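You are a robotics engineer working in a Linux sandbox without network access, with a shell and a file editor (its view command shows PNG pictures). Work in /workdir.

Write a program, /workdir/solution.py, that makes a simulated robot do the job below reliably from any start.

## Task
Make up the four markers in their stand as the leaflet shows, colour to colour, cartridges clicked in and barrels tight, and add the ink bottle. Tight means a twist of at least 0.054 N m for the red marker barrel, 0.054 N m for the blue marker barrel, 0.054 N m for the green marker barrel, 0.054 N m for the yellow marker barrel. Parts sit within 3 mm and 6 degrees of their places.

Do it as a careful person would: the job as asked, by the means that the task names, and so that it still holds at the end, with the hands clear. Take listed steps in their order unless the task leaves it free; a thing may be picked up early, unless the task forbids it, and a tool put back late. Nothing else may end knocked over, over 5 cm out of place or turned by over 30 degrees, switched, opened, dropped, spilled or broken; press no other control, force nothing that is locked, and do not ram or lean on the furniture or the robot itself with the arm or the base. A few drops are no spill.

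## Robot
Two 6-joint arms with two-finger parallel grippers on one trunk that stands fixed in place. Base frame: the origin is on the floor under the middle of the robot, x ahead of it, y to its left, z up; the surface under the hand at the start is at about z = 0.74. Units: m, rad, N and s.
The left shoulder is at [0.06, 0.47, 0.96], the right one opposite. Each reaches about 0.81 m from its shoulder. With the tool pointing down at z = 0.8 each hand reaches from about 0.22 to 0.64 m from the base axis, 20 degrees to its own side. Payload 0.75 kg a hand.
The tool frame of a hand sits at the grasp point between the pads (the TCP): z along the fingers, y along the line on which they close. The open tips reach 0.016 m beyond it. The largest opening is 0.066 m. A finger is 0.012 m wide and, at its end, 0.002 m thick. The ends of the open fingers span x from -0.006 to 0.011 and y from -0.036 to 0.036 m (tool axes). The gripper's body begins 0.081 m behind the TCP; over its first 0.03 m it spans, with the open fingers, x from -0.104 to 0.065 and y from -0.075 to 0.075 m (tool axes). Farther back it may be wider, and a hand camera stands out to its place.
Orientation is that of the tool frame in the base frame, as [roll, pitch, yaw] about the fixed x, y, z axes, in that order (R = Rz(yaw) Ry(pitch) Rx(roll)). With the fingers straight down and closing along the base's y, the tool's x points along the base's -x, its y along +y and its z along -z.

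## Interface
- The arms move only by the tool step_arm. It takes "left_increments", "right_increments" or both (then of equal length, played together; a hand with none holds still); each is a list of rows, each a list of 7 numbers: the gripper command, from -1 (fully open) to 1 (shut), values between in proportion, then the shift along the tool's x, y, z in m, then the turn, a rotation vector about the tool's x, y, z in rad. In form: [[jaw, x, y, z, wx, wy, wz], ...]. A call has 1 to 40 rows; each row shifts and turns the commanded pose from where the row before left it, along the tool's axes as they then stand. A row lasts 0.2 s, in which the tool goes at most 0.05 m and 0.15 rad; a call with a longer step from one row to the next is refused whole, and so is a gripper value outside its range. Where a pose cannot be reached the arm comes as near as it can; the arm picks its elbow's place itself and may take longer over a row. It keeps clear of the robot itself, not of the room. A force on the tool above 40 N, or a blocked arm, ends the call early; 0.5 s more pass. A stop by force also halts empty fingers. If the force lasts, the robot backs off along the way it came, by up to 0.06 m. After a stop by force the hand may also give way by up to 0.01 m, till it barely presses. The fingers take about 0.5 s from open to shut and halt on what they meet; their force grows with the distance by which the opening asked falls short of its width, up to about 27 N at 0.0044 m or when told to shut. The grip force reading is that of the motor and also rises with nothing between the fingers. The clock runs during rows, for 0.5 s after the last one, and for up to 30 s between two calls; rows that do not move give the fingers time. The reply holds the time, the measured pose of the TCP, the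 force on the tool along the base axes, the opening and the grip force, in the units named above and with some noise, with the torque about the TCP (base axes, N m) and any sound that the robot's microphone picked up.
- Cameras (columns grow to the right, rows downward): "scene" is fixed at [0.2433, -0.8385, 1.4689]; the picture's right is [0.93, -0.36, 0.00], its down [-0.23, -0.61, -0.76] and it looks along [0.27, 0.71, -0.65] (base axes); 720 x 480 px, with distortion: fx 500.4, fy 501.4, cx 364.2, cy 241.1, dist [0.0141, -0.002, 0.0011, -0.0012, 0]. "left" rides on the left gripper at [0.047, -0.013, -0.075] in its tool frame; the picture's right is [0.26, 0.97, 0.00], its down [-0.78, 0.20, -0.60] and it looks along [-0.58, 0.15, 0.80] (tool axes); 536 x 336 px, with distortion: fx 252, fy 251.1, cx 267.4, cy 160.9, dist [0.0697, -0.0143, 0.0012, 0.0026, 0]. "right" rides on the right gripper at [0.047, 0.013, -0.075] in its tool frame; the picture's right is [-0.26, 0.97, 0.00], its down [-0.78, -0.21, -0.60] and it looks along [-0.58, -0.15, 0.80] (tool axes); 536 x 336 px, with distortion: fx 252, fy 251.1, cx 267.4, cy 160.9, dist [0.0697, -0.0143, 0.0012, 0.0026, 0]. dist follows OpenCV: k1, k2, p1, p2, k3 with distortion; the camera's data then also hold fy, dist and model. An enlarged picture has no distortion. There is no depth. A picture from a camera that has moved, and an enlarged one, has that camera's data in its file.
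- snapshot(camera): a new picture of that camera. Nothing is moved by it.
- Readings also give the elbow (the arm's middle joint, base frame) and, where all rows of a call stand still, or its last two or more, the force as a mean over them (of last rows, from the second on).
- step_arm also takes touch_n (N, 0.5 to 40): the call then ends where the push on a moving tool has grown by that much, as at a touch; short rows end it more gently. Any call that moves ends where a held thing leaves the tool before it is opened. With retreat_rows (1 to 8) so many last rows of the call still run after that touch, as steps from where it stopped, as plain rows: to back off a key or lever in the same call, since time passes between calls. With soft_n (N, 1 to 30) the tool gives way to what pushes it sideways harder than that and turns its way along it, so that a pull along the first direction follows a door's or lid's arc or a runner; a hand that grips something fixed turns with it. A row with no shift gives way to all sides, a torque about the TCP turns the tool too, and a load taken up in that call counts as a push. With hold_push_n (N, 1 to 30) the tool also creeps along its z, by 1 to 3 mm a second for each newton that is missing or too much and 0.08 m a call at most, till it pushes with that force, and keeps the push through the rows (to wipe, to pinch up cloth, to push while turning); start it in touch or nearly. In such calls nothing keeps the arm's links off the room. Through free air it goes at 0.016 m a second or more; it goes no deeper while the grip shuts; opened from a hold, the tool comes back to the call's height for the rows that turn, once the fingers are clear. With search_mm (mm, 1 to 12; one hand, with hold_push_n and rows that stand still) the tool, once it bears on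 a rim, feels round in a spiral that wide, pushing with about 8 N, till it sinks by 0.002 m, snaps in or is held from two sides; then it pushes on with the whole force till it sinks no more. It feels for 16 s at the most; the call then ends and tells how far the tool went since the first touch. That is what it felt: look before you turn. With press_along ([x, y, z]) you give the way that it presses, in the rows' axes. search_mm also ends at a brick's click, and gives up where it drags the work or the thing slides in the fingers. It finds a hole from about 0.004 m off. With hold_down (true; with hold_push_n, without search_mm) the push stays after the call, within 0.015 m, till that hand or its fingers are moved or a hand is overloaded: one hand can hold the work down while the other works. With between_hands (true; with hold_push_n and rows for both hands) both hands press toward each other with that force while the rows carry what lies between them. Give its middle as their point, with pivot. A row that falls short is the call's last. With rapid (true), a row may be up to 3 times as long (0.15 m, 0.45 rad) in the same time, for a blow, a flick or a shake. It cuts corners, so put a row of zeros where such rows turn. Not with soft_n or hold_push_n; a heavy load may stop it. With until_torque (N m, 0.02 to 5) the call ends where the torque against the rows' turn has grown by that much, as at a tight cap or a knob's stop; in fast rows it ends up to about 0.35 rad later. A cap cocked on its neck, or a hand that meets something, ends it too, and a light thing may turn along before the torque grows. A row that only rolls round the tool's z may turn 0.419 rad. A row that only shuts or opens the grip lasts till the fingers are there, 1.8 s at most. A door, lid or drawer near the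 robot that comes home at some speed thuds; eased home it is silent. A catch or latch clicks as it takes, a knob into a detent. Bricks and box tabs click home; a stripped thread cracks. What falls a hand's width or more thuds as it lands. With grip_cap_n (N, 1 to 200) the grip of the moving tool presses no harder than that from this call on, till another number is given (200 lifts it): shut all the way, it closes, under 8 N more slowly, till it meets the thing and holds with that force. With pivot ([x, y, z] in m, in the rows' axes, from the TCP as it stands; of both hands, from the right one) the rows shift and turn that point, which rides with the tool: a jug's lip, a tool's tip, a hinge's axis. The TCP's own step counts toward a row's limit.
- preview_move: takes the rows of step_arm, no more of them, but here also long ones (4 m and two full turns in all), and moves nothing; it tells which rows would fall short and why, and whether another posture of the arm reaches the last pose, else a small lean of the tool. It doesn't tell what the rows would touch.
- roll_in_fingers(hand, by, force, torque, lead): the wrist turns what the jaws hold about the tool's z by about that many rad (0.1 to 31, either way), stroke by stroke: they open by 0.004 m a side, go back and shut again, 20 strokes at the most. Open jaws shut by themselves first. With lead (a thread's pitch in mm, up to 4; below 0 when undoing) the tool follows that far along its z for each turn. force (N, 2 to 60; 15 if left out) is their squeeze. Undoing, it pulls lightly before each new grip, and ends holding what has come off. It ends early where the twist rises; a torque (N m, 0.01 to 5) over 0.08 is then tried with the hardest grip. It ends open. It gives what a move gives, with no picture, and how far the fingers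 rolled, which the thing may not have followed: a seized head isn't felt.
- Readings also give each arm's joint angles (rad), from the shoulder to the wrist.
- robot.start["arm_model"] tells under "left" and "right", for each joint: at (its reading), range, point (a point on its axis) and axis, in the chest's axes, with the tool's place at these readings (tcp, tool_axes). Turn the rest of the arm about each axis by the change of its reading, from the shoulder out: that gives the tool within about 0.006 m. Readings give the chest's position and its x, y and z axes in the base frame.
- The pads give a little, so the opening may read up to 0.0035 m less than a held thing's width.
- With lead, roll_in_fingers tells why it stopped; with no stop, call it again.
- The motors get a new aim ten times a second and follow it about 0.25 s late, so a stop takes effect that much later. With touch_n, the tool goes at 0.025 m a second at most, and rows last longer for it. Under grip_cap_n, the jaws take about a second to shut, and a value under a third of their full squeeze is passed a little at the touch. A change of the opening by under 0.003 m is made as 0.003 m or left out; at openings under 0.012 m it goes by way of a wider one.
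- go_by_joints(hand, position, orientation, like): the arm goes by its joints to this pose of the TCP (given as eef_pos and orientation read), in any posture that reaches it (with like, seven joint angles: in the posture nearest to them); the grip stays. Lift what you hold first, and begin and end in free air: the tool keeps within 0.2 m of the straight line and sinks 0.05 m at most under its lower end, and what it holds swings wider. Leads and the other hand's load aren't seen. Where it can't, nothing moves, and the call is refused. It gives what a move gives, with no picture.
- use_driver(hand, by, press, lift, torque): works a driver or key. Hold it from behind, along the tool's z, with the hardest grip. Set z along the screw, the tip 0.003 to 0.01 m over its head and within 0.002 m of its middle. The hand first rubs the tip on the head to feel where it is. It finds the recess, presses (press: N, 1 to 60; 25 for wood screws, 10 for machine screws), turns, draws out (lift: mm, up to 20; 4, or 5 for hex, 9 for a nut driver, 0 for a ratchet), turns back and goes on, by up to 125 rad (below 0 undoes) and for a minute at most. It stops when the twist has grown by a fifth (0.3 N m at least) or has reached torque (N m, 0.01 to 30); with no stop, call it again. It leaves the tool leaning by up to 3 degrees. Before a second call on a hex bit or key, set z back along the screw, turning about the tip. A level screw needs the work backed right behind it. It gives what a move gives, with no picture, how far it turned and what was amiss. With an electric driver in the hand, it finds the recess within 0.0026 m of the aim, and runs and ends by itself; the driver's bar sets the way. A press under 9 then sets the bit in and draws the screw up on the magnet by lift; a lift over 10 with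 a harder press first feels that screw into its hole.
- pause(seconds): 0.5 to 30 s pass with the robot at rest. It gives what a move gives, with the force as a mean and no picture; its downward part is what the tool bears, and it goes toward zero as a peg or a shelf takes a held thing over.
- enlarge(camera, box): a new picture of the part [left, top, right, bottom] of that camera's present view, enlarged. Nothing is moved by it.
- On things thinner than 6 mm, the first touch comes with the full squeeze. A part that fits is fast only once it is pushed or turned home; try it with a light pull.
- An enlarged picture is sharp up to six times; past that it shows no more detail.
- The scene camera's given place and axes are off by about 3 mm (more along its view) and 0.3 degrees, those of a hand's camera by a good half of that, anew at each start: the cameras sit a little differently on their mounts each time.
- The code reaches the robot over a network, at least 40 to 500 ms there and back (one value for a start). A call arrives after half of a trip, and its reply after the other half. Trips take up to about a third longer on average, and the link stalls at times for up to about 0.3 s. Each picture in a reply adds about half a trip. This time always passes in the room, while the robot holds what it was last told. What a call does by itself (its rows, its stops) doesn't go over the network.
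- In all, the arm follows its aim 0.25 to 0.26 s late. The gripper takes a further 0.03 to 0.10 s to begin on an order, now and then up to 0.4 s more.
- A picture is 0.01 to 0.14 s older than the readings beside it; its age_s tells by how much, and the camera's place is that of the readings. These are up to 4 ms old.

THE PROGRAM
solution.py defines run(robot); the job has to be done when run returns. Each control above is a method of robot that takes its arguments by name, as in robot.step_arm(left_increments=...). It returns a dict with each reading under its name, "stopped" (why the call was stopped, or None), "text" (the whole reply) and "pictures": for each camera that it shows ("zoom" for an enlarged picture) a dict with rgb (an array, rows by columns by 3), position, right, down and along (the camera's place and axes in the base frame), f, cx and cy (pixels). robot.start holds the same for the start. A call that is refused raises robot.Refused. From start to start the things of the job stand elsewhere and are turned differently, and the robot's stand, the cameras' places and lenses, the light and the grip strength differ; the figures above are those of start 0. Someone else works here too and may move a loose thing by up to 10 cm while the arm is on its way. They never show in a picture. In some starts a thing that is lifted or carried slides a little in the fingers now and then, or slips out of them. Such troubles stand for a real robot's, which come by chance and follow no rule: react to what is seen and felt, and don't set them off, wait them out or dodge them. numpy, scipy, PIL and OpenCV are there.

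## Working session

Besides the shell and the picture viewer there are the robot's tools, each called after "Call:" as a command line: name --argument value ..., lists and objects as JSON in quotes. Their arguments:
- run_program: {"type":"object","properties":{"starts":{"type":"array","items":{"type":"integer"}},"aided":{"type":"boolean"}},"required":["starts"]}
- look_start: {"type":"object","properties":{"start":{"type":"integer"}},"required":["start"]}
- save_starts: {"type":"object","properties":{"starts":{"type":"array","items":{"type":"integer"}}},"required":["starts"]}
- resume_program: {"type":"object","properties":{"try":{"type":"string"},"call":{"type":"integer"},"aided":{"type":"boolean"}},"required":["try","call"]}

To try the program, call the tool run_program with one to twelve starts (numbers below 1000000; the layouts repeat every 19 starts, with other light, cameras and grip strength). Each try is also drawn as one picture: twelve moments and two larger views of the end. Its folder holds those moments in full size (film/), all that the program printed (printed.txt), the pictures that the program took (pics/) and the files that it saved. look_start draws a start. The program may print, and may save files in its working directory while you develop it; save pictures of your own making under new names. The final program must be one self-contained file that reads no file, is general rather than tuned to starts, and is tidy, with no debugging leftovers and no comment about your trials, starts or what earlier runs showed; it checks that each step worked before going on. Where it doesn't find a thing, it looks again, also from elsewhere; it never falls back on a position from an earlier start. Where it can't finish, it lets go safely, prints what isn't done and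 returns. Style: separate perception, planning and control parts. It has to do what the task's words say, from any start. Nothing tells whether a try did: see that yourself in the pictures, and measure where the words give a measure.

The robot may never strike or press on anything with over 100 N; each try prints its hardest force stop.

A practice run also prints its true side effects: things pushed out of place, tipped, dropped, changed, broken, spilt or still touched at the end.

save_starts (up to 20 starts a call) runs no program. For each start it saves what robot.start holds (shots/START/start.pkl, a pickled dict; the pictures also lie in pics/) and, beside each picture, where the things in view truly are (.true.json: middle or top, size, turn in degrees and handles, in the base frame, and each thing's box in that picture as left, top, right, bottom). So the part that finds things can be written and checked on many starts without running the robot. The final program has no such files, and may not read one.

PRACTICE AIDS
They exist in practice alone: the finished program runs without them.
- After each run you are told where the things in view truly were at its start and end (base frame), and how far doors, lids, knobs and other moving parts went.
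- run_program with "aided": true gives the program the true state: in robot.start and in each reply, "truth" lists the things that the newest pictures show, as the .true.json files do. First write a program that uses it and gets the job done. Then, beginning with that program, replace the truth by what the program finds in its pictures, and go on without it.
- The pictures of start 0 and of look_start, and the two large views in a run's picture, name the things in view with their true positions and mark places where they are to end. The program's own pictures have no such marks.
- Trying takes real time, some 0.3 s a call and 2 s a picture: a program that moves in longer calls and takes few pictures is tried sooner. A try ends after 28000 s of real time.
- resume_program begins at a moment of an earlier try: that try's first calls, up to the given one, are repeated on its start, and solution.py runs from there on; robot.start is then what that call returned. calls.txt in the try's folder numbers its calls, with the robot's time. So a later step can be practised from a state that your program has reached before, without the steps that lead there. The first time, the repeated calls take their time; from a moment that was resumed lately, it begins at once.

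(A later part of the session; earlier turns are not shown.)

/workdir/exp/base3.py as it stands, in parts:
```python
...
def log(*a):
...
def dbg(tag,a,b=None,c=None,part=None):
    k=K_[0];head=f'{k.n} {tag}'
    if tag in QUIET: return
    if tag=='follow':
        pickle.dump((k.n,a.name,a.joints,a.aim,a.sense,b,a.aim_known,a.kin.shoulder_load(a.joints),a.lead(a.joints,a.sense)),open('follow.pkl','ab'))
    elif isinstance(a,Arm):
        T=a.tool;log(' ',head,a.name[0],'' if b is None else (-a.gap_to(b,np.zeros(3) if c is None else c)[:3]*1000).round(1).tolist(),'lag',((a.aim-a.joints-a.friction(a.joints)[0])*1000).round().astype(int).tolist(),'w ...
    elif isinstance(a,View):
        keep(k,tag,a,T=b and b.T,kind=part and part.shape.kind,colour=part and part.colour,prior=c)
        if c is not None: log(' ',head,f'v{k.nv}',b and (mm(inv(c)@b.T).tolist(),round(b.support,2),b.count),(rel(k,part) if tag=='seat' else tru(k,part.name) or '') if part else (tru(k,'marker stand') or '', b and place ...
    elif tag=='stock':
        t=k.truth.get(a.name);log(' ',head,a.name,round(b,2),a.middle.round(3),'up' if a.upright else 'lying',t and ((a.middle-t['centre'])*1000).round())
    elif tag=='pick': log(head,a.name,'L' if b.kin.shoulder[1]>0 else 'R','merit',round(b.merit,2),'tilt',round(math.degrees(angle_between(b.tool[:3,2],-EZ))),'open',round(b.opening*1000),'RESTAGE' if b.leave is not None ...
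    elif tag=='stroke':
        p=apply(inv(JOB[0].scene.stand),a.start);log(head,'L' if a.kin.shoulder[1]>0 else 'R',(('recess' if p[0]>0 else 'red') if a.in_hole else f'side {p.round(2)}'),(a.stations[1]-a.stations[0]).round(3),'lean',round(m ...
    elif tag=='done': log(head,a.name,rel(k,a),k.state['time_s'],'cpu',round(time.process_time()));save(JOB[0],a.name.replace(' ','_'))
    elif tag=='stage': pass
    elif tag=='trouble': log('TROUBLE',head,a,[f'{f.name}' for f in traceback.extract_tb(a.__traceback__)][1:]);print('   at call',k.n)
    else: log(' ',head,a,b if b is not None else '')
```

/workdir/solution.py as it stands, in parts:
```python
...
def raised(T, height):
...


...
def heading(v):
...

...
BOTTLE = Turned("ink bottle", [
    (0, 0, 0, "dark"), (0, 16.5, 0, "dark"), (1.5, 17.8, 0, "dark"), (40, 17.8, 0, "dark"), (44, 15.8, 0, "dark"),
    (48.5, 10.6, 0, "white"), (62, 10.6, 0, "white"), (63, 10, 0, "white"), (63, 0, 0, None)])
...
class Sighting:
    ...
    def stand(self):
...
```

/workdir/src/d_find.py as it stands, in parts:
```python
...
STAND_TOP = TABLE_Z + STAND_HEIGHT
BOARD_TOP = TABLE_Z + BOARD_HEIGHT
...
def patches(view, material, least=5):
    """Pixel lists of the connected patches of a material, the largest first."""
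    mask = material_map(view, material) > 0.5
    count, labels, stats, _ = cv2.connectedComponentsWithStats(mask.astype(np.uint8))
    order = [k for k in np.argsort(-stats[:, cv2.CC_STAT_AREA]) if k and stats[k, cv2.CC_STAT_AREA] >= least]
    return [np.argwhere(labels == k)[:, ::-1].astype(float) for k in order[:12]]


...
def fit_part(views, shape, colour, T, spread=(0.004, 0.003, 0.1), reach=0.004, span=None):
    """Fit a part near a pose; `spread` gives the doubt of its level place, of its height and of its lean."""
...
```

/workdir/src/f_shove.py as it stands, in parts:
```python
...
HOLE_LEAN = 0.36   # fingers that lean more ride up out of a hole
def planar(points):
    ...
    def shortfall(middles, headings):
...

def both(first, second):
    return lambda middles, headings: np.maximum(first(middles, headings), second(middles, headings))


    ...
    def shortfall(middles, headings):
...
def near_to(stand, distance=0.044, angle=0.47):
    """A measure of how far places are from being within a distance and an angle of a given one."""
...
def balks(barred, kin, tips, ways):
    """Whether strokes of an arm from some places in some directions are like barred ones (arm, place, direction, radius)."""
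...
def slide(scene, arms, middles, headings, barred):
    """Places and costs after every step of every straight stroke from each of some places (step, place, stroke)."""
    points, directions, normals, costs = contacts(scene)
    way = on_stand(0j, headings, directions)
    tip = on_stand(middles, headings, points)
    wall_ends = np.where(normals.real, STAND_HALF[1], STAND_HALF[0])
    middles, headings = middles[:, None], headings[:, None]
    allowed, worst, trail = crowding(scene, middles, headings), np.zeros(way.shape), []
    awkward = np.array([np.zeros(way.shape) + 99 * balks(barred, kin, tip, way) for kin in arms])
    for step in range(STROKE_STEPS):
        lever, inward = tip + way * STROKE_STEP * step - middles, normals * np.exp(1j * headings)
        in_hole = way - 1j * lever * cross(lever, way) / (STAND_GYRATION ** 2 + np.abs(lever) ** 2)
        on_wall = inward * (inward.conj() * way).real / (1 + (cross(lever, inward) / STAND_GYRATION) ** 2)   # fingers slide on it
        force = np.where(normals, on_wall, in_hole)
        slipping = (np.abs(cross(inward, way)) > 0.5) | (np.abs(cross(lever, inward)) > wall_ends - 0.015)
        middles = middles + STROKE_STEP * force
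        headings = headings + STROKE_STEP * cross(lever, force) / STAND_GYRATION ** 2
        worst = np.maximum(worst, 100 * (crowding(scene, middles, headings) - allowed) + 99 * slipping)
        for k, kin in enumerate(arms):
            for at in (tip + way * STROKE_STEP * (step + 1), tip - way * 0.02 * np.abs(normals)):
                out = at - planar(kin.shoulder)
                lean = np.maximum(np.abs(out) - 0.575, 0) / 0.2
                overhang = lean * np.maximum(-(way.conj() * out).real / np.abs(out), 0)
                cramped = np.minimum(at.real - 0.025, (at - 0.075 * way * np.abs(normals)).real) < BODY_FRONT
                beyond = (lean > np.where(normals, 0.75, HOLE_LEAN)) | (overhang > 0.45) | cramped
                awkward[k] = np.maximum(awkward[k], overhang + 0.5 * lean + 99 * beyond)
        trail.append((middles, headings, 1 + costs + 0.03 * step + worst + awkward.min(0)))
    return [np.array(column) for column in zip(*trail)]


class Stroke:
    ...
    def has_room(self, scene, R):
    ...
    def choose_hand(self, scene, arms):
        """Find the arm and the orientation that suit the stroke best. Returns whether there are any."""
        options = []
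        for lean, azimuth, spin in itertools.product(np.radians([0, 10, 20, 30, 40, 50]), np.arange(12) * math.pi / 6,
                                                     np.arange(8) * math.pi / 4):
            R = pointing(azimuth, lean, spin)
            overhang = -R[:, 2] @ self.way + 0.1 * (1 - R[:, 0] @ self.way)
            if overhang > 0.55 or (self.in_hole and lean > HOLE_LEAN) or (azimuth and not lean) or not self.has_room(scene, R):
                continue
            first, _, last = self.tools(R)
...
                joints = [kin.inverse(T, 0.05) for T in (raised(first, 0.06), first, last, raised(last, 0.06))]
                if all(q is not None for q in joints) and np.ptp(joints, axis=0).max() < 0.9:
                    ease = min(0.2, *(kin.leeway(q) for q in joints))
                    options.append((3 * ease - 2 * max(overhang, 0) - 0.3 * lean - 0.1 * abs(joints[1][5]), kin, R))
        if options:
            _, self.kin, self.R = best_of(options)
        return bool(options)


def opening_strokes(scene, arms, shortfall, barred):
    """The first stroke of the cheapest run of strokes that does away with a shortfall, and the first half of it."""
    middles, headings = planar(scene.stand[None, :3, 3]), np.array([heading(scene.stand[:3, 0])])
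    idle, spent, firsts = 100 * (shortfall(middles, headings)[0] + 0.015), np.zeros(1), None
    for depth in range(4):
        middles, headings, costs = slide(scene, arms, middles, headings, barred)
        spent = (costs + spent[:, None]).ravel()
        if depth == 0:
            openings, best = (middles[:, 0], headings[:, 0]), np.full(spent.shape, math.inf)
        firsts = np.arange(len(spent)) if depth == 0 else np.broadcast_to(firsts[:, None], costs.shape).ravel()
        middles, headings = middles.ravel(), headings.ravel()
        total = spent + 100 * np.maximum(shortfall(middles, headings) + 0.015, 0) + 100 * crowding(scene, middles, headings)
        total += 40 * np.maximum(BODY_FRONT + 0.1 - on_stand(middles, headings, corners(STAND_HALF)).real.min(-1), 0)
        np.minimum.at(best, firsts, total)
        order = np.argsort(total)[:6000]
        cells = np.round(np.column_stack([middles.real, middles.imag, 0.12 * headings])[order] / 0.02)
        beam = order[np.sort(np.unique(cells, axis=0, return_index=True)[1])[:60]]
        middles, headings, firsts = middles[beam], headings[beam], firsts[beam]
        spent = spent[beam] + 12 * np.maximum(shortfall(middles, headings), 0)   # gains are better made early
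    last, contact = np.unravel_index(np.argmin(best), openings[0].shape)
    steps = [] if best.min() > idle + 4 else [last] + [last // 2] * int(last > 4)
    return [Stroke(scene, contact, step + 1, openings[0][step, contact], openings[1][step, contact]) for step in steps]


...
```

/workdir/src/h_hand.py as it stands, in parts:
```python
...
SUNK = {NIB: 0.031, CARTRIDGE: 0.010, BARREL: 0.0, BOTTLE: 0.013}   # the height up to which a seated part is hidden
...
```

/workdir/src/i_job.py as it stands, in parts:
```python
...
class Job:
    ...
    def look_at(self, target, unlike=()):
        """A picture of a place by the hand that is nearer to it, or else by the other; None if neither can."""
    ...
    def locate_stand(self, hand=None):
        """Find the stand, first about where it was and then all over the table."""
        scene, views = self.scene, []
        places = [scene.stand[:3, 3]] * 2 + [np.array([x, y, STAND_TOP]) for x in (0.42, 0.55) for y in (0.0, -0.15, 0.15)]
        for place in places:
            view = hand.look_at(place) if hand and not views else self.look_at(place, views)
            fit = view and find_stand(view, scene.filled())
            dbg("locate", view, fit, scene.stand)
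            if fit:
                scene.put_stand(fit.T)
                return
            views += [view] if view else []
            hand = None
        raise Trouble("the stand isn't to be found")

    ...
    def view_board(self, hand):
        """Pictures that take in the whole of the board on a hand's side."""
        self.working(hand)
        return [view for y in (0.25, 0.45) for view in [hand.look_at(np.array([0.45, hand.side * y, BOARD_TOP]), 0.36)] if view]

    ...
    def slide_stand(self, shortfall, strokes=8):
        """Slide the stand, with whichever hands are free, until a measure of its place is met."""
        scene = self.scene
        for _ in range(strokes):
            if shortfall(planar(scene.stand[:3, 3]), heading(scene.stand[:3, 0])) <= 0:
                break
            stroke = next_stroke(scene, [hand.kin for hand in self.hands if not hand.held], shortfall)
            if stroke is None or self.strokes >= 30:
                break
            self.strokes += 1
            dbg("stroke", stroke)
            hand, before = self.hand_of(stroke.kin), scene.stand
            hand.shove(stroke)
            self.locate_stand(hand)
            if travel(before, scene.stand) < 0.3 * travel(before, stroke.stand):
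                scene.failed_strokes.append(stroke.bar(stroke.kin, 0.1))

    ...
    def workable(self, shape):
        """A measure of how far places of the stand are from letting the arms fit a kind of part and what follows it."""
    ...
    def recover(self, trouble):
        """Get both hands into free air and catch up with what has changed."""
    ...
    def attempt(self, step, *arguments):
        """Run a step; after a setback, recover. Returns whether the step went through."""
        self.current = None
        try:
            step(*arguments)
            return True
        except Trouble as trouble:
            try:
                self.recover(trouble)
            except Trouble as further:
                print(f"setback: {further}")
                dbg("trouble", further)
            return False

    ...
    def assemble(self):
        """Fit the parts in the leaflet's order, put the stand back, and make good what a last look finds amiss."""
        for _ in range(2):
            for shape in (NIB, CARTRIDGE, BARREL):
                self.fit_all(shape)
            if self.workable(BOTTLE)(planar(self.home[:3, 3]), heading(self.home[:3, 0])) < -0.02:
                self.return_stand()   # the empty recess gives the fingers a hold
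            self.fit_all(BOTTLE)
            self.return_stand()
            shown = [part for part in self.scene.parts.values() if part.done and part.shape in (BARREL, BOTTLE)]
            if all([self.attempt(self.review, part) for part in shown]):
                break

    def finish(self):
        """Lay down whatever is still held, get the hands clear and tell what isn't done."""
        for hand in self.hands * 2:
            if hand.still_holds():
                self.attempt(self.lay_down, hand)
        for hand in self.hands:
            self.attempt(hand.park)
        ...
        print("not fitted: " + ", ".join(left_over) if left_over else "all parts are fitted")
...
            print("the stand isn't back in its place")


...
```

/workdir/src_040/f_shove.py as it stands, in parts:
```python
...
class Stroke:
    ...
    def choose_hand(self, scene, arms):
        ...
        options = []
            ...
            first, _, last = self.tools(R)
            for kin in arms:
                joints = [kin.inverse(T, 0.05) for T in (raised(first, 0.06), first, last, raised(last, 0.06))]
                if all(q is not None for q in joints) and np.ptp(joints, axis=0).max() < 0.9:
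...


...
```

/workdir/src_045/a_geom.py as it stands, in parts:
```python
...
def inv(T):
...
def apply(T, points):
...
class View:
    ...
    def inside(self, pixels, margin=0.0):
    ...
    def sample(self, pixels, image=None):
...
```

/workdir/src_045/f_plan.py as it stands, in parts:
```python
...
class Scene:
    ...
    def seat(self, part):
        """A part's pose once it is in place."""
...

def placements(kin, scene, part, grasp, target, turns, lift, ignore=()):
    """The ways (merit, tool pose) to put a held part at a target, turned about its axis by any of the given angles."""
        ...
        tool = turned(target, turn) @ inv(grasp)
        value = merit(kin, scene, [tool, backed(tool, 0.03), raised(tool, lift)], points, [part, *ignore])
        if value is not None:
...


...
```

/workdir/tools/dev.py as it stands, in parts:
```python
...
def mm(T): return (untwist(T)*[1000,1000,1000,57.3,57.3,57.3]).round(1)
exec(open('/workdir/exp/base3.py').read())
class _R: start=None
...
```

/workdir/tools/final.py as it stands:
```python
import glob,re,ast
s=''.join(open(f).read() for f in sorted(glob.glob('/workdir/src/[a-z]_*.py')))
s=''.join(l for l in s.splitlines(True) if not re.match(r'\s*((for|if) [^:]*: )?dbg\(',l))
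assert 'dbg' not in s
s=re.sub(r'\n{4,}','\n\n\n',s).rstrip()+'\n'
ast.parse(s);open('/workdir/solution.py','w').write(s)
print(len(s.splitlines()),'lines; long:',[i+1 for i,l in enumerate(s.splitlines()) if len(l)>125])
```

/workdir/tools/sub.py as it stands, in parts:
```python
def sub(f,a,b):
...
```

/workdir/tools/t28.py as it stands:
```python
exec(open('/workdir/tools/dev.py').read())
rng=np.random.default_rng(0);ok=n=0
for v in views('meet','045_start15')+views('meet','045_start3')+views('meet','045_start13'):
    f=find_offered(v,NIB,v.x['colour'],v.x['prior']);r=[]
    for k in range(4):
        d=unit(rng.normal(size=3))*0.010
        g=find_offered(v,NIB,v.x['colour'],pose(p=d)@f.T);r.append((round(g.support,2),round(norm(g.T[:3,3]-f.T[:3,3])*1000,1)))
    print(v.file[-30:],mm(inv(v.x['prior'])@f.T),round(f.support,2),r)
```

```bash
cd /workdir; python3 - <<'EOF'
exec(open('/workdir/tools/sub.py').read())
f='src/f_plan.py'
sub(f,'def placements(kin, scene, part, grasp, target, turns, lift, ignore=()):','def placements(kin, scene, part, grasp, target, turns, lift):')
sub(f,'raised(tool, lift)], points, [part, *ignore])','raised(tool, lift)], points, [part])')
sub('src/d_find.py','count, labels, stats, _ =','_, labels, stats, _ =')
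f='src/i_job.py'
sub(f,'''        except Trouble as trouble:
            try:
                self.recover(trouble)
            except Trouble as further:''','''        except Exception as trouble:   # whatever went wrong, the hands have to get clear
            try:
                self.recover(trouble)
            except Exception as further:''')
sub(f,'''        if self.home is not None and near_to(self.home)(planar(self.scene.stand[:3, 3]), heading(self.scene.stand[:3, 0])) > 0.005:''','''        if self.home is not None and measured(near_to(self.home), self.scene.stand) > 0.005:''')
sub(f,'''self.workable(BOTTLE)(planar(self.home[:3, 3]), heading(self.home[:3, 0])) < -0.02''','''measured(self.workable(BOTTLE), self.home) < -0.02''')
sub(f,'''shortfall(planar(scene.stand[:3, 3]), heading(scene.stand[:3, 0])) <= 0''','''measured(shortfall, scene.stand) <= 0''')
sub(f,'''        places = [scene.stand[:3, 3]] * 2 + [np.array([x, y, STAND_TOP]) for x in (0.42, 0.55) for y in (0.0, -0.15, 0.15)]
        for place in places:''','''        elsewhere = [np.array([x, y, STAND_TOP]) for x in (0.42, 0.55) for y in (0.0, -0.15, 0.15)]
        for place in [scene.stand[:3, 3]] * 2 + elsewhere:''')
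sub(f,'''        return [view for y in (0.25, 0.45) for view in [hand.look_at(np.array([0.45, hand.side * y, BOARD_TOP]), 0.36)] if view]''','''        views = [hand.look_at(np.array([0.45, hand.side * y, BOARD_TOP]), 0.36) for y in (0.25, 0.45)]
        return [view for view in views if view]''')
f='src/f_shove.py'
sub(f,'''def both(first, second):''','''def measured(shortfall, stand):
    return shortfall(planar(stand[:3, 3]), heading(stand[:3, 0]))


def both(first, second):''')
sub(f,'''idle, spent, firsts = 100 * (shortfall(middles, headings)[0] + 0.015)''','''idle, spent, firsts = 100 * (measured(shortfall, scene.stand) + 0.015)''')
sub(f,''' ** 2)   # fingers slide on it''',''' ** 2)''')
sub(f,'''    """Places and costs after every step of every straight stroke from each of some places (step, place, stroke)."""''','''    """Places and costs after every step of every straight stroke from each of some places (step, place, stroke).

    Fingers in a hole take their point of the stand along; on a wall they slide, and push only square to it.
    """''')
sub('exp/base3.py',"""log('TROUBLE',head,a,[""","""log('TROUBLE',head,repr(a),[""")
EOF
python3 tools/final.py; for n in $(python3 tools/final.py | sed 's/.*\[//;s/\]//;s/,//g'); do sed -n ${n}p solution.py; done; python3 tools/lint.py; timeout 200 python3 tools/t15.py 2 9 13
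```

```text
2832 lines; long: [900, 1695, 1698, 2400]
        shown = view.inside(pixels) & (view.sample(pixels, view.hidden) < 0.5) & (apply(inv(view.frame), grid)[..., 2] > 0.05)
            if overhang > 0.55 or (self.in_hole and lean > HOLE_LEAN) or (azimuth and not lean) or not self.has_room(scene, R):
            for kin in (kin for kin in arms if not balks(scene.failed_strokes, kin, planar(self.stations[0]), planar(self.way))):
        fits = [fit_part([view], shape, part.colour, T, (0.0015, 0.003, 0.1), 0.004, (SUNK[shape] - T[2, 3] + seat[2, 3], 1.0))
undefined set()
unused []
twice set()
2 Lred75/10 || Rrec50/20 |b| 2.7
9 || |b| 0.0
13 Rrec112/20 Rrec150/0 || Rside175/30 Rrec87/20 |b| 5.7
```

```bash
cd /workdir; python3 - <<'EOF'
exec(open('/workdir/tools/sub.py').read())
sub('src/d_find.py','''        shown = view.inside(pixels) & (view.sample(pixels, view.hidden) < 0.5) & (apply(inv(view.frame), grid)[..., 2] > 0.05)
''','''        ahead = apply(inv(view.frame), grid)[..., 2] > 0.05
        shown = ahead & view.inside(pixels) & (view.sample(pixels, view.hidden) < 0.5)
''')
f='src/f_shove.py'
sub(f,'''            if overhang > 0.55 or (self.in_hole and lean > HOLE_LEAN) or (azimuth and not lean) or not self.has_room(scene, R):
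''','''            unfit = overhang > 0.55 or (self.in_hole and lean > HOLE_LEAN) or (azimuth and not lean)
            if unfit or not self.has_room(scene, R):
''')
sub(f,'''            for kin in (kin for kin in arms if not balks(scene.failed_strokes, kin, planar(self.stations[0]), planar(self.way))):
''','''            for kin in arms:
''')
sub(f,'''        options = []
        for lean, azimuth''','''        arms = [kin for kin in arms if not balks(scene.failed_strokes, kin, planar(self.stations[0]), planar(self.way))]
        options = []
        for lean, azimuth''')
sub('src/h_hand.py','''        fits = [fit_part([view], shape, part.colour, T, (0.0015, 0.003, 0.1), 0.004, (SUNK[shape] - T[2, 3] + seat[2, 3], 1.0))
''','''        rim = seat[2, 3] + SUNK[shape]
        fits = [fit_part([view], shape, part.colour, T, (0.0015, 0.003, 0.1), 0.004, (rim - T[2, 3], 1.0))
''')
EOF
python3 tools/final.py; python3 tools/lint.py; timeout 100 python3 tools/t15.py 2; python3 tools/t28.py | head -3; cp -r src src_048; tools/b.sh exp/base3.py exp/g1.py
```

```text
2836 lines; long: []
undefined set()
unused []
twice set()
2 Lred75/10 || Rrec50/20 |b| 2.6
/045_start15/view_032_meet.pkl [-5.3 -4.1  3.5  0.3  0.3 -0.4] 0.84 [(0.91, 1.4), (0.91, 1.5), (0.89, 1.6), (0.91, 1.6)]
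/045_start15/view_033_meet.pkl [-0.5  0.  -0.4  0.5  0.5  0.3] 0.79 [(0.8, 0.3), (0.78, 0.4), (0.75, 1.4), (0.78, 0.7)]
/045_start15/view_043_meet.pkl [-4.8 -5.1  2.2 -1.2  0.9  0.3] 0.84 [(0.84, 0.1), (0.84, 1.0), (0.82, 0.4), (0.81, 0.5)]
```

Call:
run_program --starts '[19,20,21,23,25,26,28,29,30,31,33,36]' --aided true

```text
start 19: the program ran to its end; ended at 2004 s after 1125 calls; force stops 0; side effects: none; picture: runs/048_start19/film.png
truly, at the start (base frame, m): marker stand middle [0.543, -0.091, 0.76], turned -55.0 degrees; red nib unit middle [0.335, 0.198, 0.748], turned 1.0 degrees; blue nib unit middle [0.473, 0.161, 0.756], turned -107.0 degrees; green nib unit middle [0.474, 0.299, 0.756], turned 130.0 degrees; yellow nib unit middle [0.331, 0.254, 0.748], turned -17.0 degrees; ink bottle middle [0.383, -0.433, 0.779], turned -154.0 degrees; red ink cartridge middle [0.561, 0.174, 0.779], turned -90.0 degrees; red marker barrel middle [0.527, -0.506, 0.789], turned -89.0 degrees; blue ink cartridge middle [0.561, 0.29, 0.779], turned -90.0 degrees; blue marker barrel middle [0.525, -0.416, 0.789], turned -89.0 degrees; green ink cartridge middle [0.561, 0.116, 0.779], turned -90.0 degrees; green marker barrel middle [0.44, -0.418, 0.789], turned -89.0 degrees; yellow ink cartridge middle [0.561, 0.232, 0.779], turned -90.0 degrees; yellow marker barrel middle [0.442, -0.508, 0.789], turned -89.0 degrees; parts board middle [0.506, 0.205, 0.753], turned -90.0 degrees
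truly, at the end (base frame, m): marker stand middle [0.532, -0.1, 0.76], turned -47.0 degrees; red nib unit middle [0.461, -0.024, 0.775], turned 13.0 degrees; blue nib unit middle [0.497, -0.062, 0.775], turned -47.0 degrees; green nib unit middle [0.532, -0.1, 0.775], turned -47.0 degrees; yellow nib unit middle [0.567, -0.138, 0.775], turned -47.0 degrees; ink bottle middle [0.604, -0.178, 0.8], turned 10.0 degrees; red marker barrel middle [0.461, -0.024, 0.833], turned 165.0 degrees; blue marker barrel middle [0.497, -0.062, 0.833], turned 127.0 degrees; green marker barrel middle [0.532, -0.1, 0.833], turned -14.0 degrees; yellow marker barrel middle [0.567, -0.138, 0.833], turned 30.0 degrees; parts board middle [0.539, -0.486, 0.752], turned -89.0 degrees
setback: the yellow nib unit can't be handed over as it is held
   at call 217
setback: the yellow nib unit can't be handed over as it is held
   at call 224
setback: the yellow nib unit can't be handed over as it is held
   at call 227
all parts are fitted
cpu 100

start 20: the program ran to its end; ended at 1993 s after 1129 calls; force stops 0; side effects: none; picture: runs/048_start20/film.png
truly, at the start (base frame, m): marker stand middle [0.489, 0.055, 0.76], turned 7.0 degrees; red nib unit middle [0.412, 0.44, 0.756], turned 45.0 degrees; green nib unit middle [0.452, 0.365, 0.756], turned -179.0 degrees; yellow nib unit middle [0.374, 0.369, 0.756], turned -7.0 degrees; ink bottle middle [0.522, -0.402, 0.779], turned 159.0 degrees; red ink cartridge middle [0.561, 0.324, 0.779], turned -90.0 degrees; red marker barrel middle [0.493, -0.343, 0.789], turned -87.0 degrees; blue ink cartridge middle [0.561, 0.44, 0.779], turned -90.0 degrees; blue marker barrel middle [0.488, -0.253, 0.789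], turned -87.0 degrees; green ink cartridge middle [0.561, 0.266, 0.779], turned -90.0 degrees; green marker barrel middle [0.403, -0.258, 0.789], turned -87.0 degrees; yellow ink cartridge middle [0.561, 0.382, 0.779], turned -90.0 degrees; yellow marker barrel middle [0.408, -0.347, 0.789], turned -87.0 degrees; parts board middle [0.506, 0.355, 0.753], turned -90.0 degrees
truly, at the end (base frame, m): marker stand middle [0.485, 0.05, 0.76], turned 14.0 degrees; red nib unit middle [0.384, 0.025, 0.775], turned 74.0 degrees; blue nib unit middle [0.434, 0.038, 0.775], turned -46.0 degrees; green nib unit middle [0.484, 0.05, 0.775], turned -165.0 degrees; yellow nib unit middle [0.535, 0.063, 0.775], turned -166.0 degrees; ink bottle middle [0.587, 0.075, 0.8], turned 33.0 degrees; red ink cartridge middle [0.384, 0.025, 0.823], turned -82.0 degrees; red marker barrel middle [0.384, 0.025, 0.833], turned 51.0 degrees; blue ink cartridge middle [0.434, 0.038, 0.823], turned 28.0 degrees; blue marker barrel middle [0.434, 0.038, 0.833], turned -55.0 degrees; green ink cartridge middle [0.484, 0.05, 0.823], turned -7.0 degrees; green marker barrel middle [0.484, 0.05, 0.833], turned 50.0 degrees; yellow ink cartridge middle [0.535, 0.063, 0.823], turned -15.0 degrees; yellow marker barrel middle [0.535, 0.063, 0.833], turned 63.0 degrees; parts board middle [0.506, 0.355, 0.753], turned -90.0 degrees; parts board middle [0.504, -0.326, 0.752], turned -87.0 degrees
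all parts are fitted
cpu 123

start 21: the program ran to its end; ended at 2007 s after 1167 calls; force stops 0; side effects: none; picture: runs/048_start21/film.png
truly, at the start (base frame, m): marker stand middle [0.412, 0.002, 0.76], turned -51.0 degrees; red nib unit middle [0.398, 0.31, 0.756], turned 87.0 degrees; blue nib unit middle [0.345, 0.276, 0.756], turned -128.0 degrees; green nib unit middle [0.281, 0.271, 0.756], turned -118.0 degrees; yellow nib unit middle [0.39, 0.265, 0.756], turned 153.0 degrees; ink bottle middle [0.479, -0.289, 0.779], turned 120.0 degrees; red ink cartridge middle [0.459, 0.263, 0.779], turned -91.0 degrees; red marker barrel middle [0.417, -0.368, 0.789], turned -91.0 degrees; blue ink cartridge middle [0.462, 0.379, 0.779], turned -91.0 degrees; blue marker barrel middle [0.418, -0.278, 0.789], turned -91.0 degrees; green ink cartridge middle [0.457, 0.205, 0.779], turned -91.0 degrees; green marker barrel middle [0.334, -0.276, 0.789], turned -91.0 degrees; yellow ink cartridge middle [0.46, 0.321, 0.779], turned -91.0 degrees; yellow marker barrel middle [0.332, -0.366, 0.789], turned -91.0 degrees; parts board middle [0.405, 0.296, 0.753], turned -91.0 degrees; marker set leaflet middle [0.695, 0.033, 0.873], turned -92.0 degrees
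truly, at the end (base frame, m): marker stand middle [0.414, -0.025, 0.76], turned -37.0 degrees; red nib unit middle [0.332, 0.037, 0.775], turned -37.0 degrees; blue nib unit middle [0.373, 0.006, 0.775], turned -34.0 degrees; green nib unit middle [0.414, -0.025, 0.775], turned -97.0 degrees; yellow nib unit middle [0.455, -0.057, 0.775], turned -97.0 degrees; ink bottle middle [0.498, -0.089, 0.8], turned -171.0 degrees; red marker barrel middle [0.332, 0.037, 0.833], turned 22.0 degrees; blue ink cartridge middle [0.373, 0.006, 0.823], turned -100.0 degrees; blue marker barrel middle [0.373, 0.006, 0.833], turned -6.0 degrees; green ink cartridge middle [0.414, -0.025, 0.823], turned -62.0 degrees; green marker barrel middle [0.414, -0.025, 0.833], turned -9.0 degrees; yellow ink cartridge middle [0.455, -0.057, 0.823], turned -56.0 degrees; yellow marker barrel middle [0.455, -0.057, 0.833], turned -24.0 degrees; parts board middle [0.432, -0.348, 0.752], turned -91.0 degrees; parts board middle [0.407, 0.304, 0.753], turned -90.0 degrees
setback: there is no way to take the red nib unit
   at call 346
all parts are fitted
cpu 101

start 23: the program ran to its end; ended at 1913 s after 1215 calls; force stops 0; side effects: none; picture: runs/048_start23/film.png
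truly, at the start (base frame, m): marker stand middle [0.481, -0.139, 0.76], turned 172.0 degrees; red nib unit middle [0.334, 0.166, 0.756], turned 162.0 degrees; blue nib unit middle [0.376, 0.27, 0.756], turned -18.0 degrees; green nib unit middle [0.414, 0.246, 0.756], turned -81.0 degrees; yellow nib unit middle [0.27, 0.215, 0.748], turned 172.0 degrees; ink bottle middle [0.455, -0.525, 0.779], turned 77.0 degrees; red ink cartridge middle [0.514, 0.179, 0.779], turned -85.0 degrees; red marker barrel middle [0.457, -0.462, 0.789], turned -82.0 degrees; blue ink cartridge middle [0.504, 0.295, 0.779], turned -85.0 degrees; blue marker barrel middle [0.445, -0.373, 0.789], turned -82.0 degrees; green ink cartridge middle [0.519, 0.122, 0.779], turned -85.0 degrees; green marker barrel middle [0.361, -0.384, 0.789], turned -82.0 degrees; yellow ink cartridge middle [0.509, 0.237, 0.779], turned -85.0 degrees; yellow marker barrel middle [0.373, -0.473, 0.789], turned -82.0 degrees; parts board middle [0.457, 0.205, 0.753], turned -85.0 degrees; parts board middle [0.469, -0.44, 0.752], turned -82.0 degrees
truly, at the end (base frame, m): marker stand middle [0.465, -0.141, 0.76], turned 167.0 degrees; red nib unit middle [0.566, -0.164, 0.775], turned -13.0 degrees; blue nib unit middle [0.515, -0.152, 0.775], turned 167.0 degrees; green nib unit middle [0.464, -0.141, 0.775], turned 167.0 degrees; yellow nib unit middle [0.414, -0.129, 0.775], turned 107.0 degrees; ink bottle middle [0.362, -0.118, 0.8], turned -57.0 degrees; red ink cartridge middle [0.566, -0.164, 0.823], turned -19.0 degrees; red marker barrel middle [0.566, -0.164, 0.833], turned 85.0 degrees; blue ink cartridge middle [0.515, -0.152, 0.823], turned -13.0 degrees; blue marker barrel middle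 [0.515, -0.152, 0.833], turned -155.0 degrees; green ink cartridge middle [0.464, -0.141, 0.823], turned -44.0 degrees; green marker barrel middle [0.464, -0.141, 0.833], turned 176.0 degrees; yellow ink cartridge middle [0.414, -0.129, 0.823], turned -98.0 degrees; yellow marker barrel middle [0.414, -0.129, 0.833], turned 85.0 degrees; parts board middle [0.472, -0.44, 0.752], turned -83.0 degrees
all parts are fitted
cpu 102

start 25: the program ran to its end; ended at 2051 s after 1066 calls; force stops 0; side effects: none; picture: runs/048_start25/film.png
truly, at the start (base frame, m): marker stand middle [0.514, -0.006, 0.76], turned 45.0 degrees; red nib unit middle [0.432, 0.233, 0.756], turned 73.0 degrees; blue nib unit middle [0.441, 0.377, 0.756], turned 157.0 degrees; green nib unit middle [0.477, 0.299, 0.756], turned -105.0 degrees; yellow nib unit middle [0.406, 0.328, 0.756], turned -165.0 degrees; ink bottle middle [0.421, -0.4, 0.779], turned 170.0 degrees; red ink cartridge middle [0.561, 0.274, 0.779], turned -90.0 degrees; red marker barrel middle [0.478, -0.33, 0.789], turned -100.0 degrees; blue ink cartridge middle [0.561, 0.39, 0.779], turned -90.0 degrees; blue marker barrel middle [0.494, -0.241, 0.789], turned -100.0 degrees; green ink cartridge middle [0.561, 0.216, 0.779], turned -90.0 degrees; green marker barrel middle [0.41, -0.226, 0.789], turned -100.0 degrees; yellow ink cartridge middle [0.561, 0.332, 0.779], turned -90.0 degrees; yellow marker barrel middle [0.394, -0.315, 0.789], turned -100.0 degrees; parts board middle [0.506, 0.305, 0.753], turned -90.0 degrees; parts board middle [0.496, -0.312, 0.752], turned -100.0 degrees
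truly, at the end (base frame, m): marker stand middle [0.531, -0.007, 0.76], turned 34.0 degrees; red nib unit middle [0.444, -0.064, 0.775], turned 34.0 degrees; yellow nib unit middle [0.574, 0.022, 0.775], turned -146.0 degrees; ink bottle middle [0.619, 0.052, 0.8], turned -55.0 degrees; red marker barrel middle [0.444, -0.064, 0.833], turned -53.0 degrees; blue marker barrel middle [0.487, -0.035, 0.833], turned -67.0 degrees; green marker barrel middle [0.53, -0.007, 0.833], turned -8.0 degrees; yellow marker barrel middle [0.574, 0.022, 0.833], turned 44.0 degrees; parts board middle [0.495, -0.313, 0.752], turned -100.0 degrees; parts board middle [0.506, 0.305, 0.753], turned -90.0 degrees
all parts are fitted
cpu 98

start 26: the program ran to its end; ended at 2119 s after 1300 calls; force stops 3, the hardest at 54 N; side effects: none; picture: runs/048_start26/film.png
truly, at the start (base frame, m): marker stand middle [0.471, -0.165, 0.76], turned 93.0 degrees; red nib unit middle [0.358, 0.22, 0.756], turned -113.0 degrees; blue nib unit middle [0.432, 0.058, 0.756], turned 22.0 degrees; green nib unit middle [0.354, 0.087, 0.756], turned 150.0 degrees; yellow nib unit middle [0.364, 0.166, 0.756], turned 176.0 degrees; ink bottle middle [0.542, -0.466, 0.779], turned -109.0 degrees; red ink cartridge middle [0.565, 0.122, 0.779], turned -86.0 degrees; red marker barrel middle [0.479, -0.53, 0.789], turned -98.0 degrees; blue ink cartridge middle [0.556, 0.237, 0.779], turned -86.0 degrees; blue marker barrel middle [0.492, -0.441, 0.789], turned -98.0 degrees; green ink cartridge middle [0.569, 0.064, 0.779], turned -86.0 degrees; green marker barrel middle [0.408, -0.428, 0.789], turned -98.0 degrees; yellow ink cartridge middle [0.56, 0.179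, 0.779], turned -86.0 degrees; yellow marker barrel middle [0.395, -0.517, 0.789], turned -98.0 degrees; parts board middle [0.507, 0.149, 0.753], turned -86.0 degrees; parts board middle [0.497, -0.512, 0.752], turned -98.0 degrees
truly, at the end (base frame, m): marker stand middle [0.49, -0.181, 0.76], turned 75.0 degrees; red nib unit middle [0.464, -0.281, 0.775], turned 135.0 degrees; blue nib unit middle [0.477, -0.231, 0.775], turned -105.0 degrees; green nib unit middle [0.49, -0.181, 0.775], turned 135.0 degrees; yellow nib unit middle [0.503, -0.131, 0.775], turned -165.0 degrees; ink bottle middle [0.517, -0.079, 0.8], turned 57.0 degrees; red ink cartridge middle [0.464, -0.281, 0.823], turned -7.0 degrees; red marker barrel middle [0.464, -0.281, 0.833], turned -25.0 degrees; blue ink cartridge middle [0.477, -0.231, 0.823], turned -15.0 degrees; blue marker barrel middle [0.477, -0.231, 0.833], turned -24.0 degrees; green ink cartridge middle [0.49, -0.181, 0.823], turned -26.0 degrees; green marker barrel middle [0.49, -0.181, 0.833], turned -53.0 degrees; yellow ink cartridge middle [0.503, -0.131, 0.823], turned 2.0 degrees; yellow marker barrel middle [0.503, -0.131, 0.833], turned 51.0 degrees; parts board middle [0.496, -0.512, 0.752], turned -98.0 degrees
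all parts are fitted
cpu 138

start 28: the program ran to its end; ended at 1806 s after 1072 calls; force stops 0; side effects: none; picture: runs/048_start28/film.png
truly, at the start (base frame, m): marker stand middle [0.456, -0.075, 0.76], turned -28.0 degrees; red nib unit middle [0.315, 0.264, 0.756], turned 87.0 degrees; blue nib unit middle [0.439, 0.213, 0.756], turned -24.0 degrees; green nib unit middle [0.436, 0.277, 0.756], turned 37.0 degrees; yellow nib unit middle [0.319, 0.223, 0.756], turned -176.0 degrees; ink bottle middle [0.564, -0.411, 0.779], turned -175.0 degrees; red ink cartridge middle [0.511, 0.228, 0.779], turned -88.0 degrees; red marker barrel middle [0.44, -0.437, 0.789], turned -83.0 degrees; blue ink cartridge middle [0.507, 0.344, 0.779], turned -88.0 degrees; blue marker barrel middle [0.428, -0.348, 0.789], turned -83.0 degrees; green ink cartridge middle [0.514, 0.17, 0.779], turned -88.0 degrees; green marker barrel middle [0.344, -0.359, 0.789], turned -83.0 degrees; yellow ink cartridge middle [0.509, 0.286, 0.779], turned -88.0 degrees; yellow marker barrel middle [0.355, -0.448, 0.789], turned -83.0 degrees; parts board middle [0.455, 0.257, 0.753], turned -88.0 degrees
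truly, at the end (base frame, m): marker stand middle [0.427, -0.074, 0.76], turned -35.0 degrees; red nib unit middle [0.342, -0.014, 0.775], turned -35.0 degrees; blue nib unit middle [0.385, -0.044, 0.775], turned -34.0 degrees; green nib unit middle [0.427, -0.074, 0.775], turned -34.0 degrees; yellow nib unit middle [0.47, -0.104, 0.775], turned 147.0 degrees; ink bottle middle [0.514, -0.135, 0.8], turned 92.0 degrees; red ink cartridge middle [0.342, -0.014, 0.823], turned -111.0 degrees; red marker barrel middle [0.342, -0.014, 0.833], turned -96.0 degrees; blue ink cartridge middle [0.385, -0.044, 0.823], turned -47.0 degrees; blue marker barrel middle [0.385, -0.044, 0.833], turned -137.0 degrees; green ink cartridge middle [0.427, -0.074, 0.823], turned -42.0 degrees; green marker barrel middle [0.427, -0.074, 0.833], turned -70.0 degrees; yellow ink cartridge middle [0.47, -0.104, 0.823], turned -57.0 degrees; yellow marker barrel middle [0.47, -0.104, 0.833], turned 77.0 degrees; parts board middle [0.45, -0.415, 0.752], turned -83.0 degrees; parts board middle [0.454, 0.257, 0.753], turned -88.0 degrees
all parts are fitted
cpu 97

start 29: the program ran to its end; ended at 1970 s after 1081 calls; force stops 0; side effects: none; picture: runs/048_start29/film.png
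truly, at the start (base frame, m): marker stand middle [0.405, -0.016, 0.76], turned 66.0 degrees; red nib unit middle [0.401, 0.368, 0.756], turned -37.0 degrees; blue nib unit middle [0.393, 0.307, 0.756], turned -4.0 degrees; green nib unit middle [0.356, 0.247, 0.756], turned 108.0 degrees; yellow nib unit middle [0.354, 0.305, 0.756], turned 102.0 degrees; ink bottle middle [0.313, -0.446, 0.779], turned -9.0 degrees; red ink cartridge middle [0.511, 0.255, 0.779], turned -90.0 degrees; red marker barrel middle [0.442, -0.407, 0.789], turned -83.0 degrees; blue ink cartridge middle [0.512, 0.371, 0.779], turned -90.0 degrees; blue marker barrel middle [0.43, -0.318, 0.789], turned -83.0 degrees; green ink cartridge middle [0.51, 0.197, 0.779], turned -90.0 degrees; green marker barrel middle [0.346, -0.329, 0.789], turned -83.0 degrees; yellow ink cartridge middle [0.511, 0.313, 0.779], turned -90.0 degrees; yellow marker barrel middle [0.357, -0.418, 0.789], turned -83.0 degrees; parts board middle [0.456, 0.286, 0.753], turned -90.0 degrees; parts board middle [0.454, -0.386, 0.752], turned -83.0 degrees
truly, at the end (base frame, m): marker stand middle [0.386, 0.0, 0.76], turned 69.0 degrees; red nib unit middle [0.35, -0.097, 0.775], turned 69.0 degrees; blue nib unit middle [0.368, -0.048, 0.775], turned 69.0 degrees; green nib unit middle [0.386, 0.0, 0.775], turned 132.0 degrees; yellow nib unit middle [0.404, 0.049, 0.775], turned -170.0 degrees; ink bottle middle [0.423, 0.099, 0.8], turned 151.0 degrees; red marker barrel middle [0.35, -0.097, 0.833], turned -13.0 degrees; blue marker barrel middle [0.368, -0.048, 0.833], turned -13.0 degrees; green marker barrel middle [0.386, 0.0, 0.833], turned -10.0 degrees; yellow marker barrel middle [0.404, 0.049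, 0.833], turned 48.0 degrees; parts board middle [0.451, -0.386, 0.752], turned -82.0 degrees; parts board middle [0.456, 0.287, 0.753], turned -90.0 degrees
all parts are fitted
cpu 129

start 30: the program ran to its end; ended at 2515 s after 1531 calls; force stops 0; side effects: none; picture: runs/048_start30/film.png
truly, at the start (base frame, m): marker stand middle [0.55, -0.042, 0.76], turned -110.0 degrees; red nib unit middle [0.371, 0.232, 0.756], turned -160.0 degrees; blue nib unit middle [0.377, 0.322, 0.756], turned -16.0 degrees; green nib unit middle [0.403, 0.269, 0.756], turned 11.0 degrees; yellow nib unit middle [0.322, 0.25, 0.756], turned -128.0 degrees; ink bottle middle [0.493, -0.334, 0.779], turned -173.0 degrees; red ink cartridge middle [0.507, 0.22, 0.779], turned -91.0 degrees; red marker barrel middle [0.441, -0.372, 0.789], turned -88.0 degrees; blue ink cartridge middle [0.509, 0.336, 0.779], turned -91.0 degrees; blue marker barrel middle [0.437, -0.282, 0.789], turned -88.0 degrees; green marker barrel middle [0.352, -0.286, 0.789], turned -88.0 degrees; yellow ink cartridge middle [0.508, 0.278, 0.779], turned -91.0 degrees; yellow marker barrel middle [0.356, -0.376, 0.789], turned -88.0 degrees; parts board middle [0.452, 0.252, 0.753], turned -91.0 degrees; parts board middle [0.455, -0.352, 0.752], turned -88.0 degrees
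truly, at the end (base frame, m): marker stand middle [0.544, -0.036, 0.76], turned -105.0 degrees; red nib unit middle [0.571, 0.064, 0.775], turned -45.0 degrees; blue nib unit middle [0.557, 0.014, 0.775], turned -45.0 degrees; green nib unit middle [0.544, -0.035, 0.775], turned -105.0 degrees; yellow nib unit middle [0.53, -0.086, 0.775], turned -106.0 degrees; ink bottle middle [0.515, -0.138, 0.8], turned 174.0 degrees; red marker barrel middle [0.571, 0.064, 0.833], turned -36.0 degrees; blue marker barrel middle [0.557, 0.014, 0.833], turned 79.0 degrees; green marker barrel middle [0.544, -0.035, 0.833], turned 26.0 degrees; yellow marker barrel middle [0.53, -0.086, 0.833], turned 130.0 degrees; parts board middle [0.455, -0.352, 0.752], turned -87.0 degrees; parts board middle [0.452, 0.253, 0.753], turned -91.0 degrees
setback: the ink bottle didn't go in
   at call 1338
setback: the ink bottle didn't go in
   at call 1470
all parts are fitted
cpu 132

start 31: the program ran to its end; ended at 2028 s after 1256 calls; force stops 0; side effects: none; picture: runs/048_start31/film.png
truly, at the start (base frame, m): marker stand middle [0.587, -0.179, 0.76], turned 99.0 degrees; red nib unit middle [0.338, 0.095, 0.756], turned -58.0 degrees; blue nib unit middle [0.385, 0.093, 0.756], turned 179.0 degrees; green nib unit middle [0.417, 0.173, 0.756], turned 154.0 degrees; yellow nib unit middle [0.262, 0.179, 0.748], turned -18.0 degrees; ink bottle middle [0.524, -0.494, 0.779], turned 29.0 degrees; red ink cartridge middle [0.509, 0.123, 0.779], turned -92.0 degrees; red marker barrel middle [0.458, -0.525, 0.789], turned -82.0 degrees; blue ink cartridge middle [0.513, 0.238, 0.779], turned -92.0 degrees; blue marker barrel middle [0.446, -0.436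, 0.789], turned -82.0 degrees; green ink cartridge middle [0.507, 0.065, 0.779], turned -92.0 degrees; green marker barrel middle [0.362, -0.447, 0.789], turned -82.0 degrees; yellow ink cartridge middle [0.511, 0.18, 0.779], turned -92.0 degrees; yellow marker barrel middle [0.374, -0.536, 0.789], turned -82.0 degrees; parts board middle [0.455, 0.155, 0.753], turned -92.0 degrees
truly, at the end (base frame, m): marker stand middle [0.566, -0.178, 0.76], turned 97.0 degrees; red nib unit middle [0.578, -0.281, 0.775], turned 97.0 degrees; blue nib unit middle [0.572, -0.23, 0.775], turned 157.0 degrees; green nib unit middle [0.566, -0.178, 0.775], turned 159.0 degrees; yellow nib unit middle [0.559, -0.127, 0.775], turned 97.0 degrees; ink bottle middle [0.552, -0.073, 0.8], turned 111.0 degrees; red ink cartridge middle [0.578, -0.281, 0.823], turned -21.0 degrees; red marker barrel middle [0.578, -0.281, 0.833], turned 16.0 degrees; blue ink cartridge middle [0.572, -0.23, 0.823], turned 7.0 degrees; blue marker barrel middle [0.572, -0.23, 0.833], turned 16.0 degrees; green marker barrel middle [0.566, -0.178, 0.833], turned -28.0 degrees; yellow ink cartridge middle [0.559, -0.127, 0.823], turned 6.0 degrees; yellow marker barrel middle [0.559, -0.127, 0.833], turned 76.0 degrees; parts board middle [0.47, -0.503, 0.752], turned -83.0 degrees
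setback: there is no way to take the green ink cartridge
   at call 633
setback: the green ink cartridge isn't where it was
   at call 670
all parts are fitted
cpu 125

start 33: the program ran to its end; ended at 1930 s after 1082 calls; force stops 1, the hardest at 40 N; side effects: none; picture: runs/048_start33/film.png
truly, at the start (base frame, m): marker stand middle [0.453, 0.041, 0.76], turned -16.0 degrees; red nib unit middle [0.358, 0.374, 0.756], turned -39.0 degrees; blue nib unit middle [0.321, 0.383, 0.756], turned 95.0 degrees; green nib unit middle [0.264, 0.354, 0.756], turned -171.0 degrees; yellow nib unit middle [0.297, 0.304, 0.756], turned 53.0 degrees; ink bottle middle [0.297, -0.4, 0.779], turned 144.0 degrees; red ink cartridge middle [0.464, 0.318, 0.779], turned -82.0 degrees; red marker barrel middle [0.403, -0.34, 0.789], turned -90.0 degrees; blue ink cartridge middle [0.449, 0.433, 0.779], turned -82.0 degrees; blue marker barrel middle [0.403, -0.25, 0.789], turned -90.0 degrees; green ink cartridge middle [0.472, 0.26, 0.779], turned -82.0 degrees; green marker barrel middle [0.318, -0.249, 0.789], turned -90.0 degrees; yellow ink cartridge middle [0.457, 0.375, 0.779], turned -82.0 degrees; yellow marker barrel middle [0.318, -0.339, 0.789], turned -90.0 degrees; parts board middle [0.406, 0.341, 0.753], turned -82.0 degrees; parts board middle [0.418, -0.32, 0.752], turned -90.0 degrees
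truly, at the end (base frame, m): marker stand middle [0.478, 0.028, 0.76], turned -32.0 degrees; red nib unit middle [0.39, 0.084, 0.775], turned -32.0 degrees; blue nib unit middle [0.434, 0.056, 0.775], turned -32.0 degrees; green nib unit middle [0.478, 0.028, 0.775], turned 88.0 degrees; yellow nib unit middle [0.521, 0.0, 0.775], turned 147.0 degrees; ink bottle middle [0.567, -0.029, 0.8], turned -147.0 degrees; red ink cartridge middle [0.39, 0.084, 0.823], turned -101.0 degrees; red marker barrel middle [0.39, 0.084, 0.833], turned -167.0 degrees; blue ink cartridge middle [0.434, 0.056, 0.823], turned -84.0 degrees; blue marker barrel middle [0.434, 0.056, 0.833], turned -124.0 degrees; green ink cartridge middle [0.478, 0.028, 0.823], turned -78.0 degrees; green marker barrel middle [0.478, 0.028, 0.833], turned -124.0 degrees; yellow ink cartridge middle [0.521, 0.0, 0.823], turned -62.0 degrees; yellow marker barrel middle [0.521, 0.0, 0.833], turned -43.0 degrees; parts board middle [0.402, 0.342, 0.753], turned -83.0 degrees; parts board middle [0.419, -0.32, 0.752], turned -90.0 degrees
setback: the yellow marker barrel slipped from the fingers
   at call 937
all parts are fitted
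cpu 96

start 36: the program ran to its end; ended at 2169 s after 1259 calls; force stops 0; side effects: none; picture: runs/048_start36/film.png
truly, at the start (base frame, m): marker stand middle [0.506, 0.02, 0.76], turned 2.0 degrees; red nib unit middle [0.426, 0.266, 0.756], turned -164.0 degrees; blue nib unit middle [0.434, 0.327, 0.756], turned -118.0 degrees; green nib unit middle [0.357, 0.445, 0.756], turned -47.0 degrees; yellow nib unit middle [0.502, 0.39, 0.756], turned -37.0 degrees; ink bottle middle [0.44, -0.251, 0.779], turned -5.0 degrees; red ink cartridge middle [0.564, 0.318, 0.779], turned -91.0 degrees; red marker barrel middle [0.507, -0.297, 0.789], turned -88.0 degrees; blue ink cartridge middle [0.565, 0.434, 0.779], turned -91.0 degrees; blue marker barrel middle [0.504, -0.207, 0.789], turned -88.0 degrees; green ink cartridge middle [0.563, 0.26, 0.779], turned -91.0 degrees; green marker barrel middle [0.419, -0.209, 0.789], turned -88.0 degrees; yellow ink cartridge middle [0.564, 0.376, 0.779], turned -91.0 degrees; yellow marker barrel middle [0.422, -0.299, 0.789], turned -88.0 degrees; parts board middle [0.509, 0.349, 0.753], turned -91.0 degrees
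truly, at the end (base frame, m): marker stand middle [0.502, 0.04, 0.76], turned 4.0 degrees; red nib unit middle [0.398, 0.034, 0.775], turned 4.0 degrees; blue nib unit middle [0.45, 0.037, 0.775], turned 4.0 degrees; green nib unit middle [0.502, 0.04, 0.775], turned 124.0 degrees; yellow nib unit middle [0.553, 0.044, 0.775], turned -176.0 degrees; ink bottle middle [0.607, 0.047, 0.8], turned 103.0 degrees; red marker barrel middle [0.398, 0.034, 0.833], turned -132.0 degrees; blue marker barrel middle [0.45, 0.037, 0.833], turned -83.0 degrees; green marker barrel middle [0.502, 0.04, 0.833], turned -75.0 degrees; yellow marker barrel middle [0.553, 0.044, 0.833], turned 51.0 degrees; parts board middle [0.51, 0.349, 0.753], turned -90.0 degrees; parts board middle [0.52, -0.277, 0.752], turned -88.0 degrees
all parts are fitted
cpu 114
```

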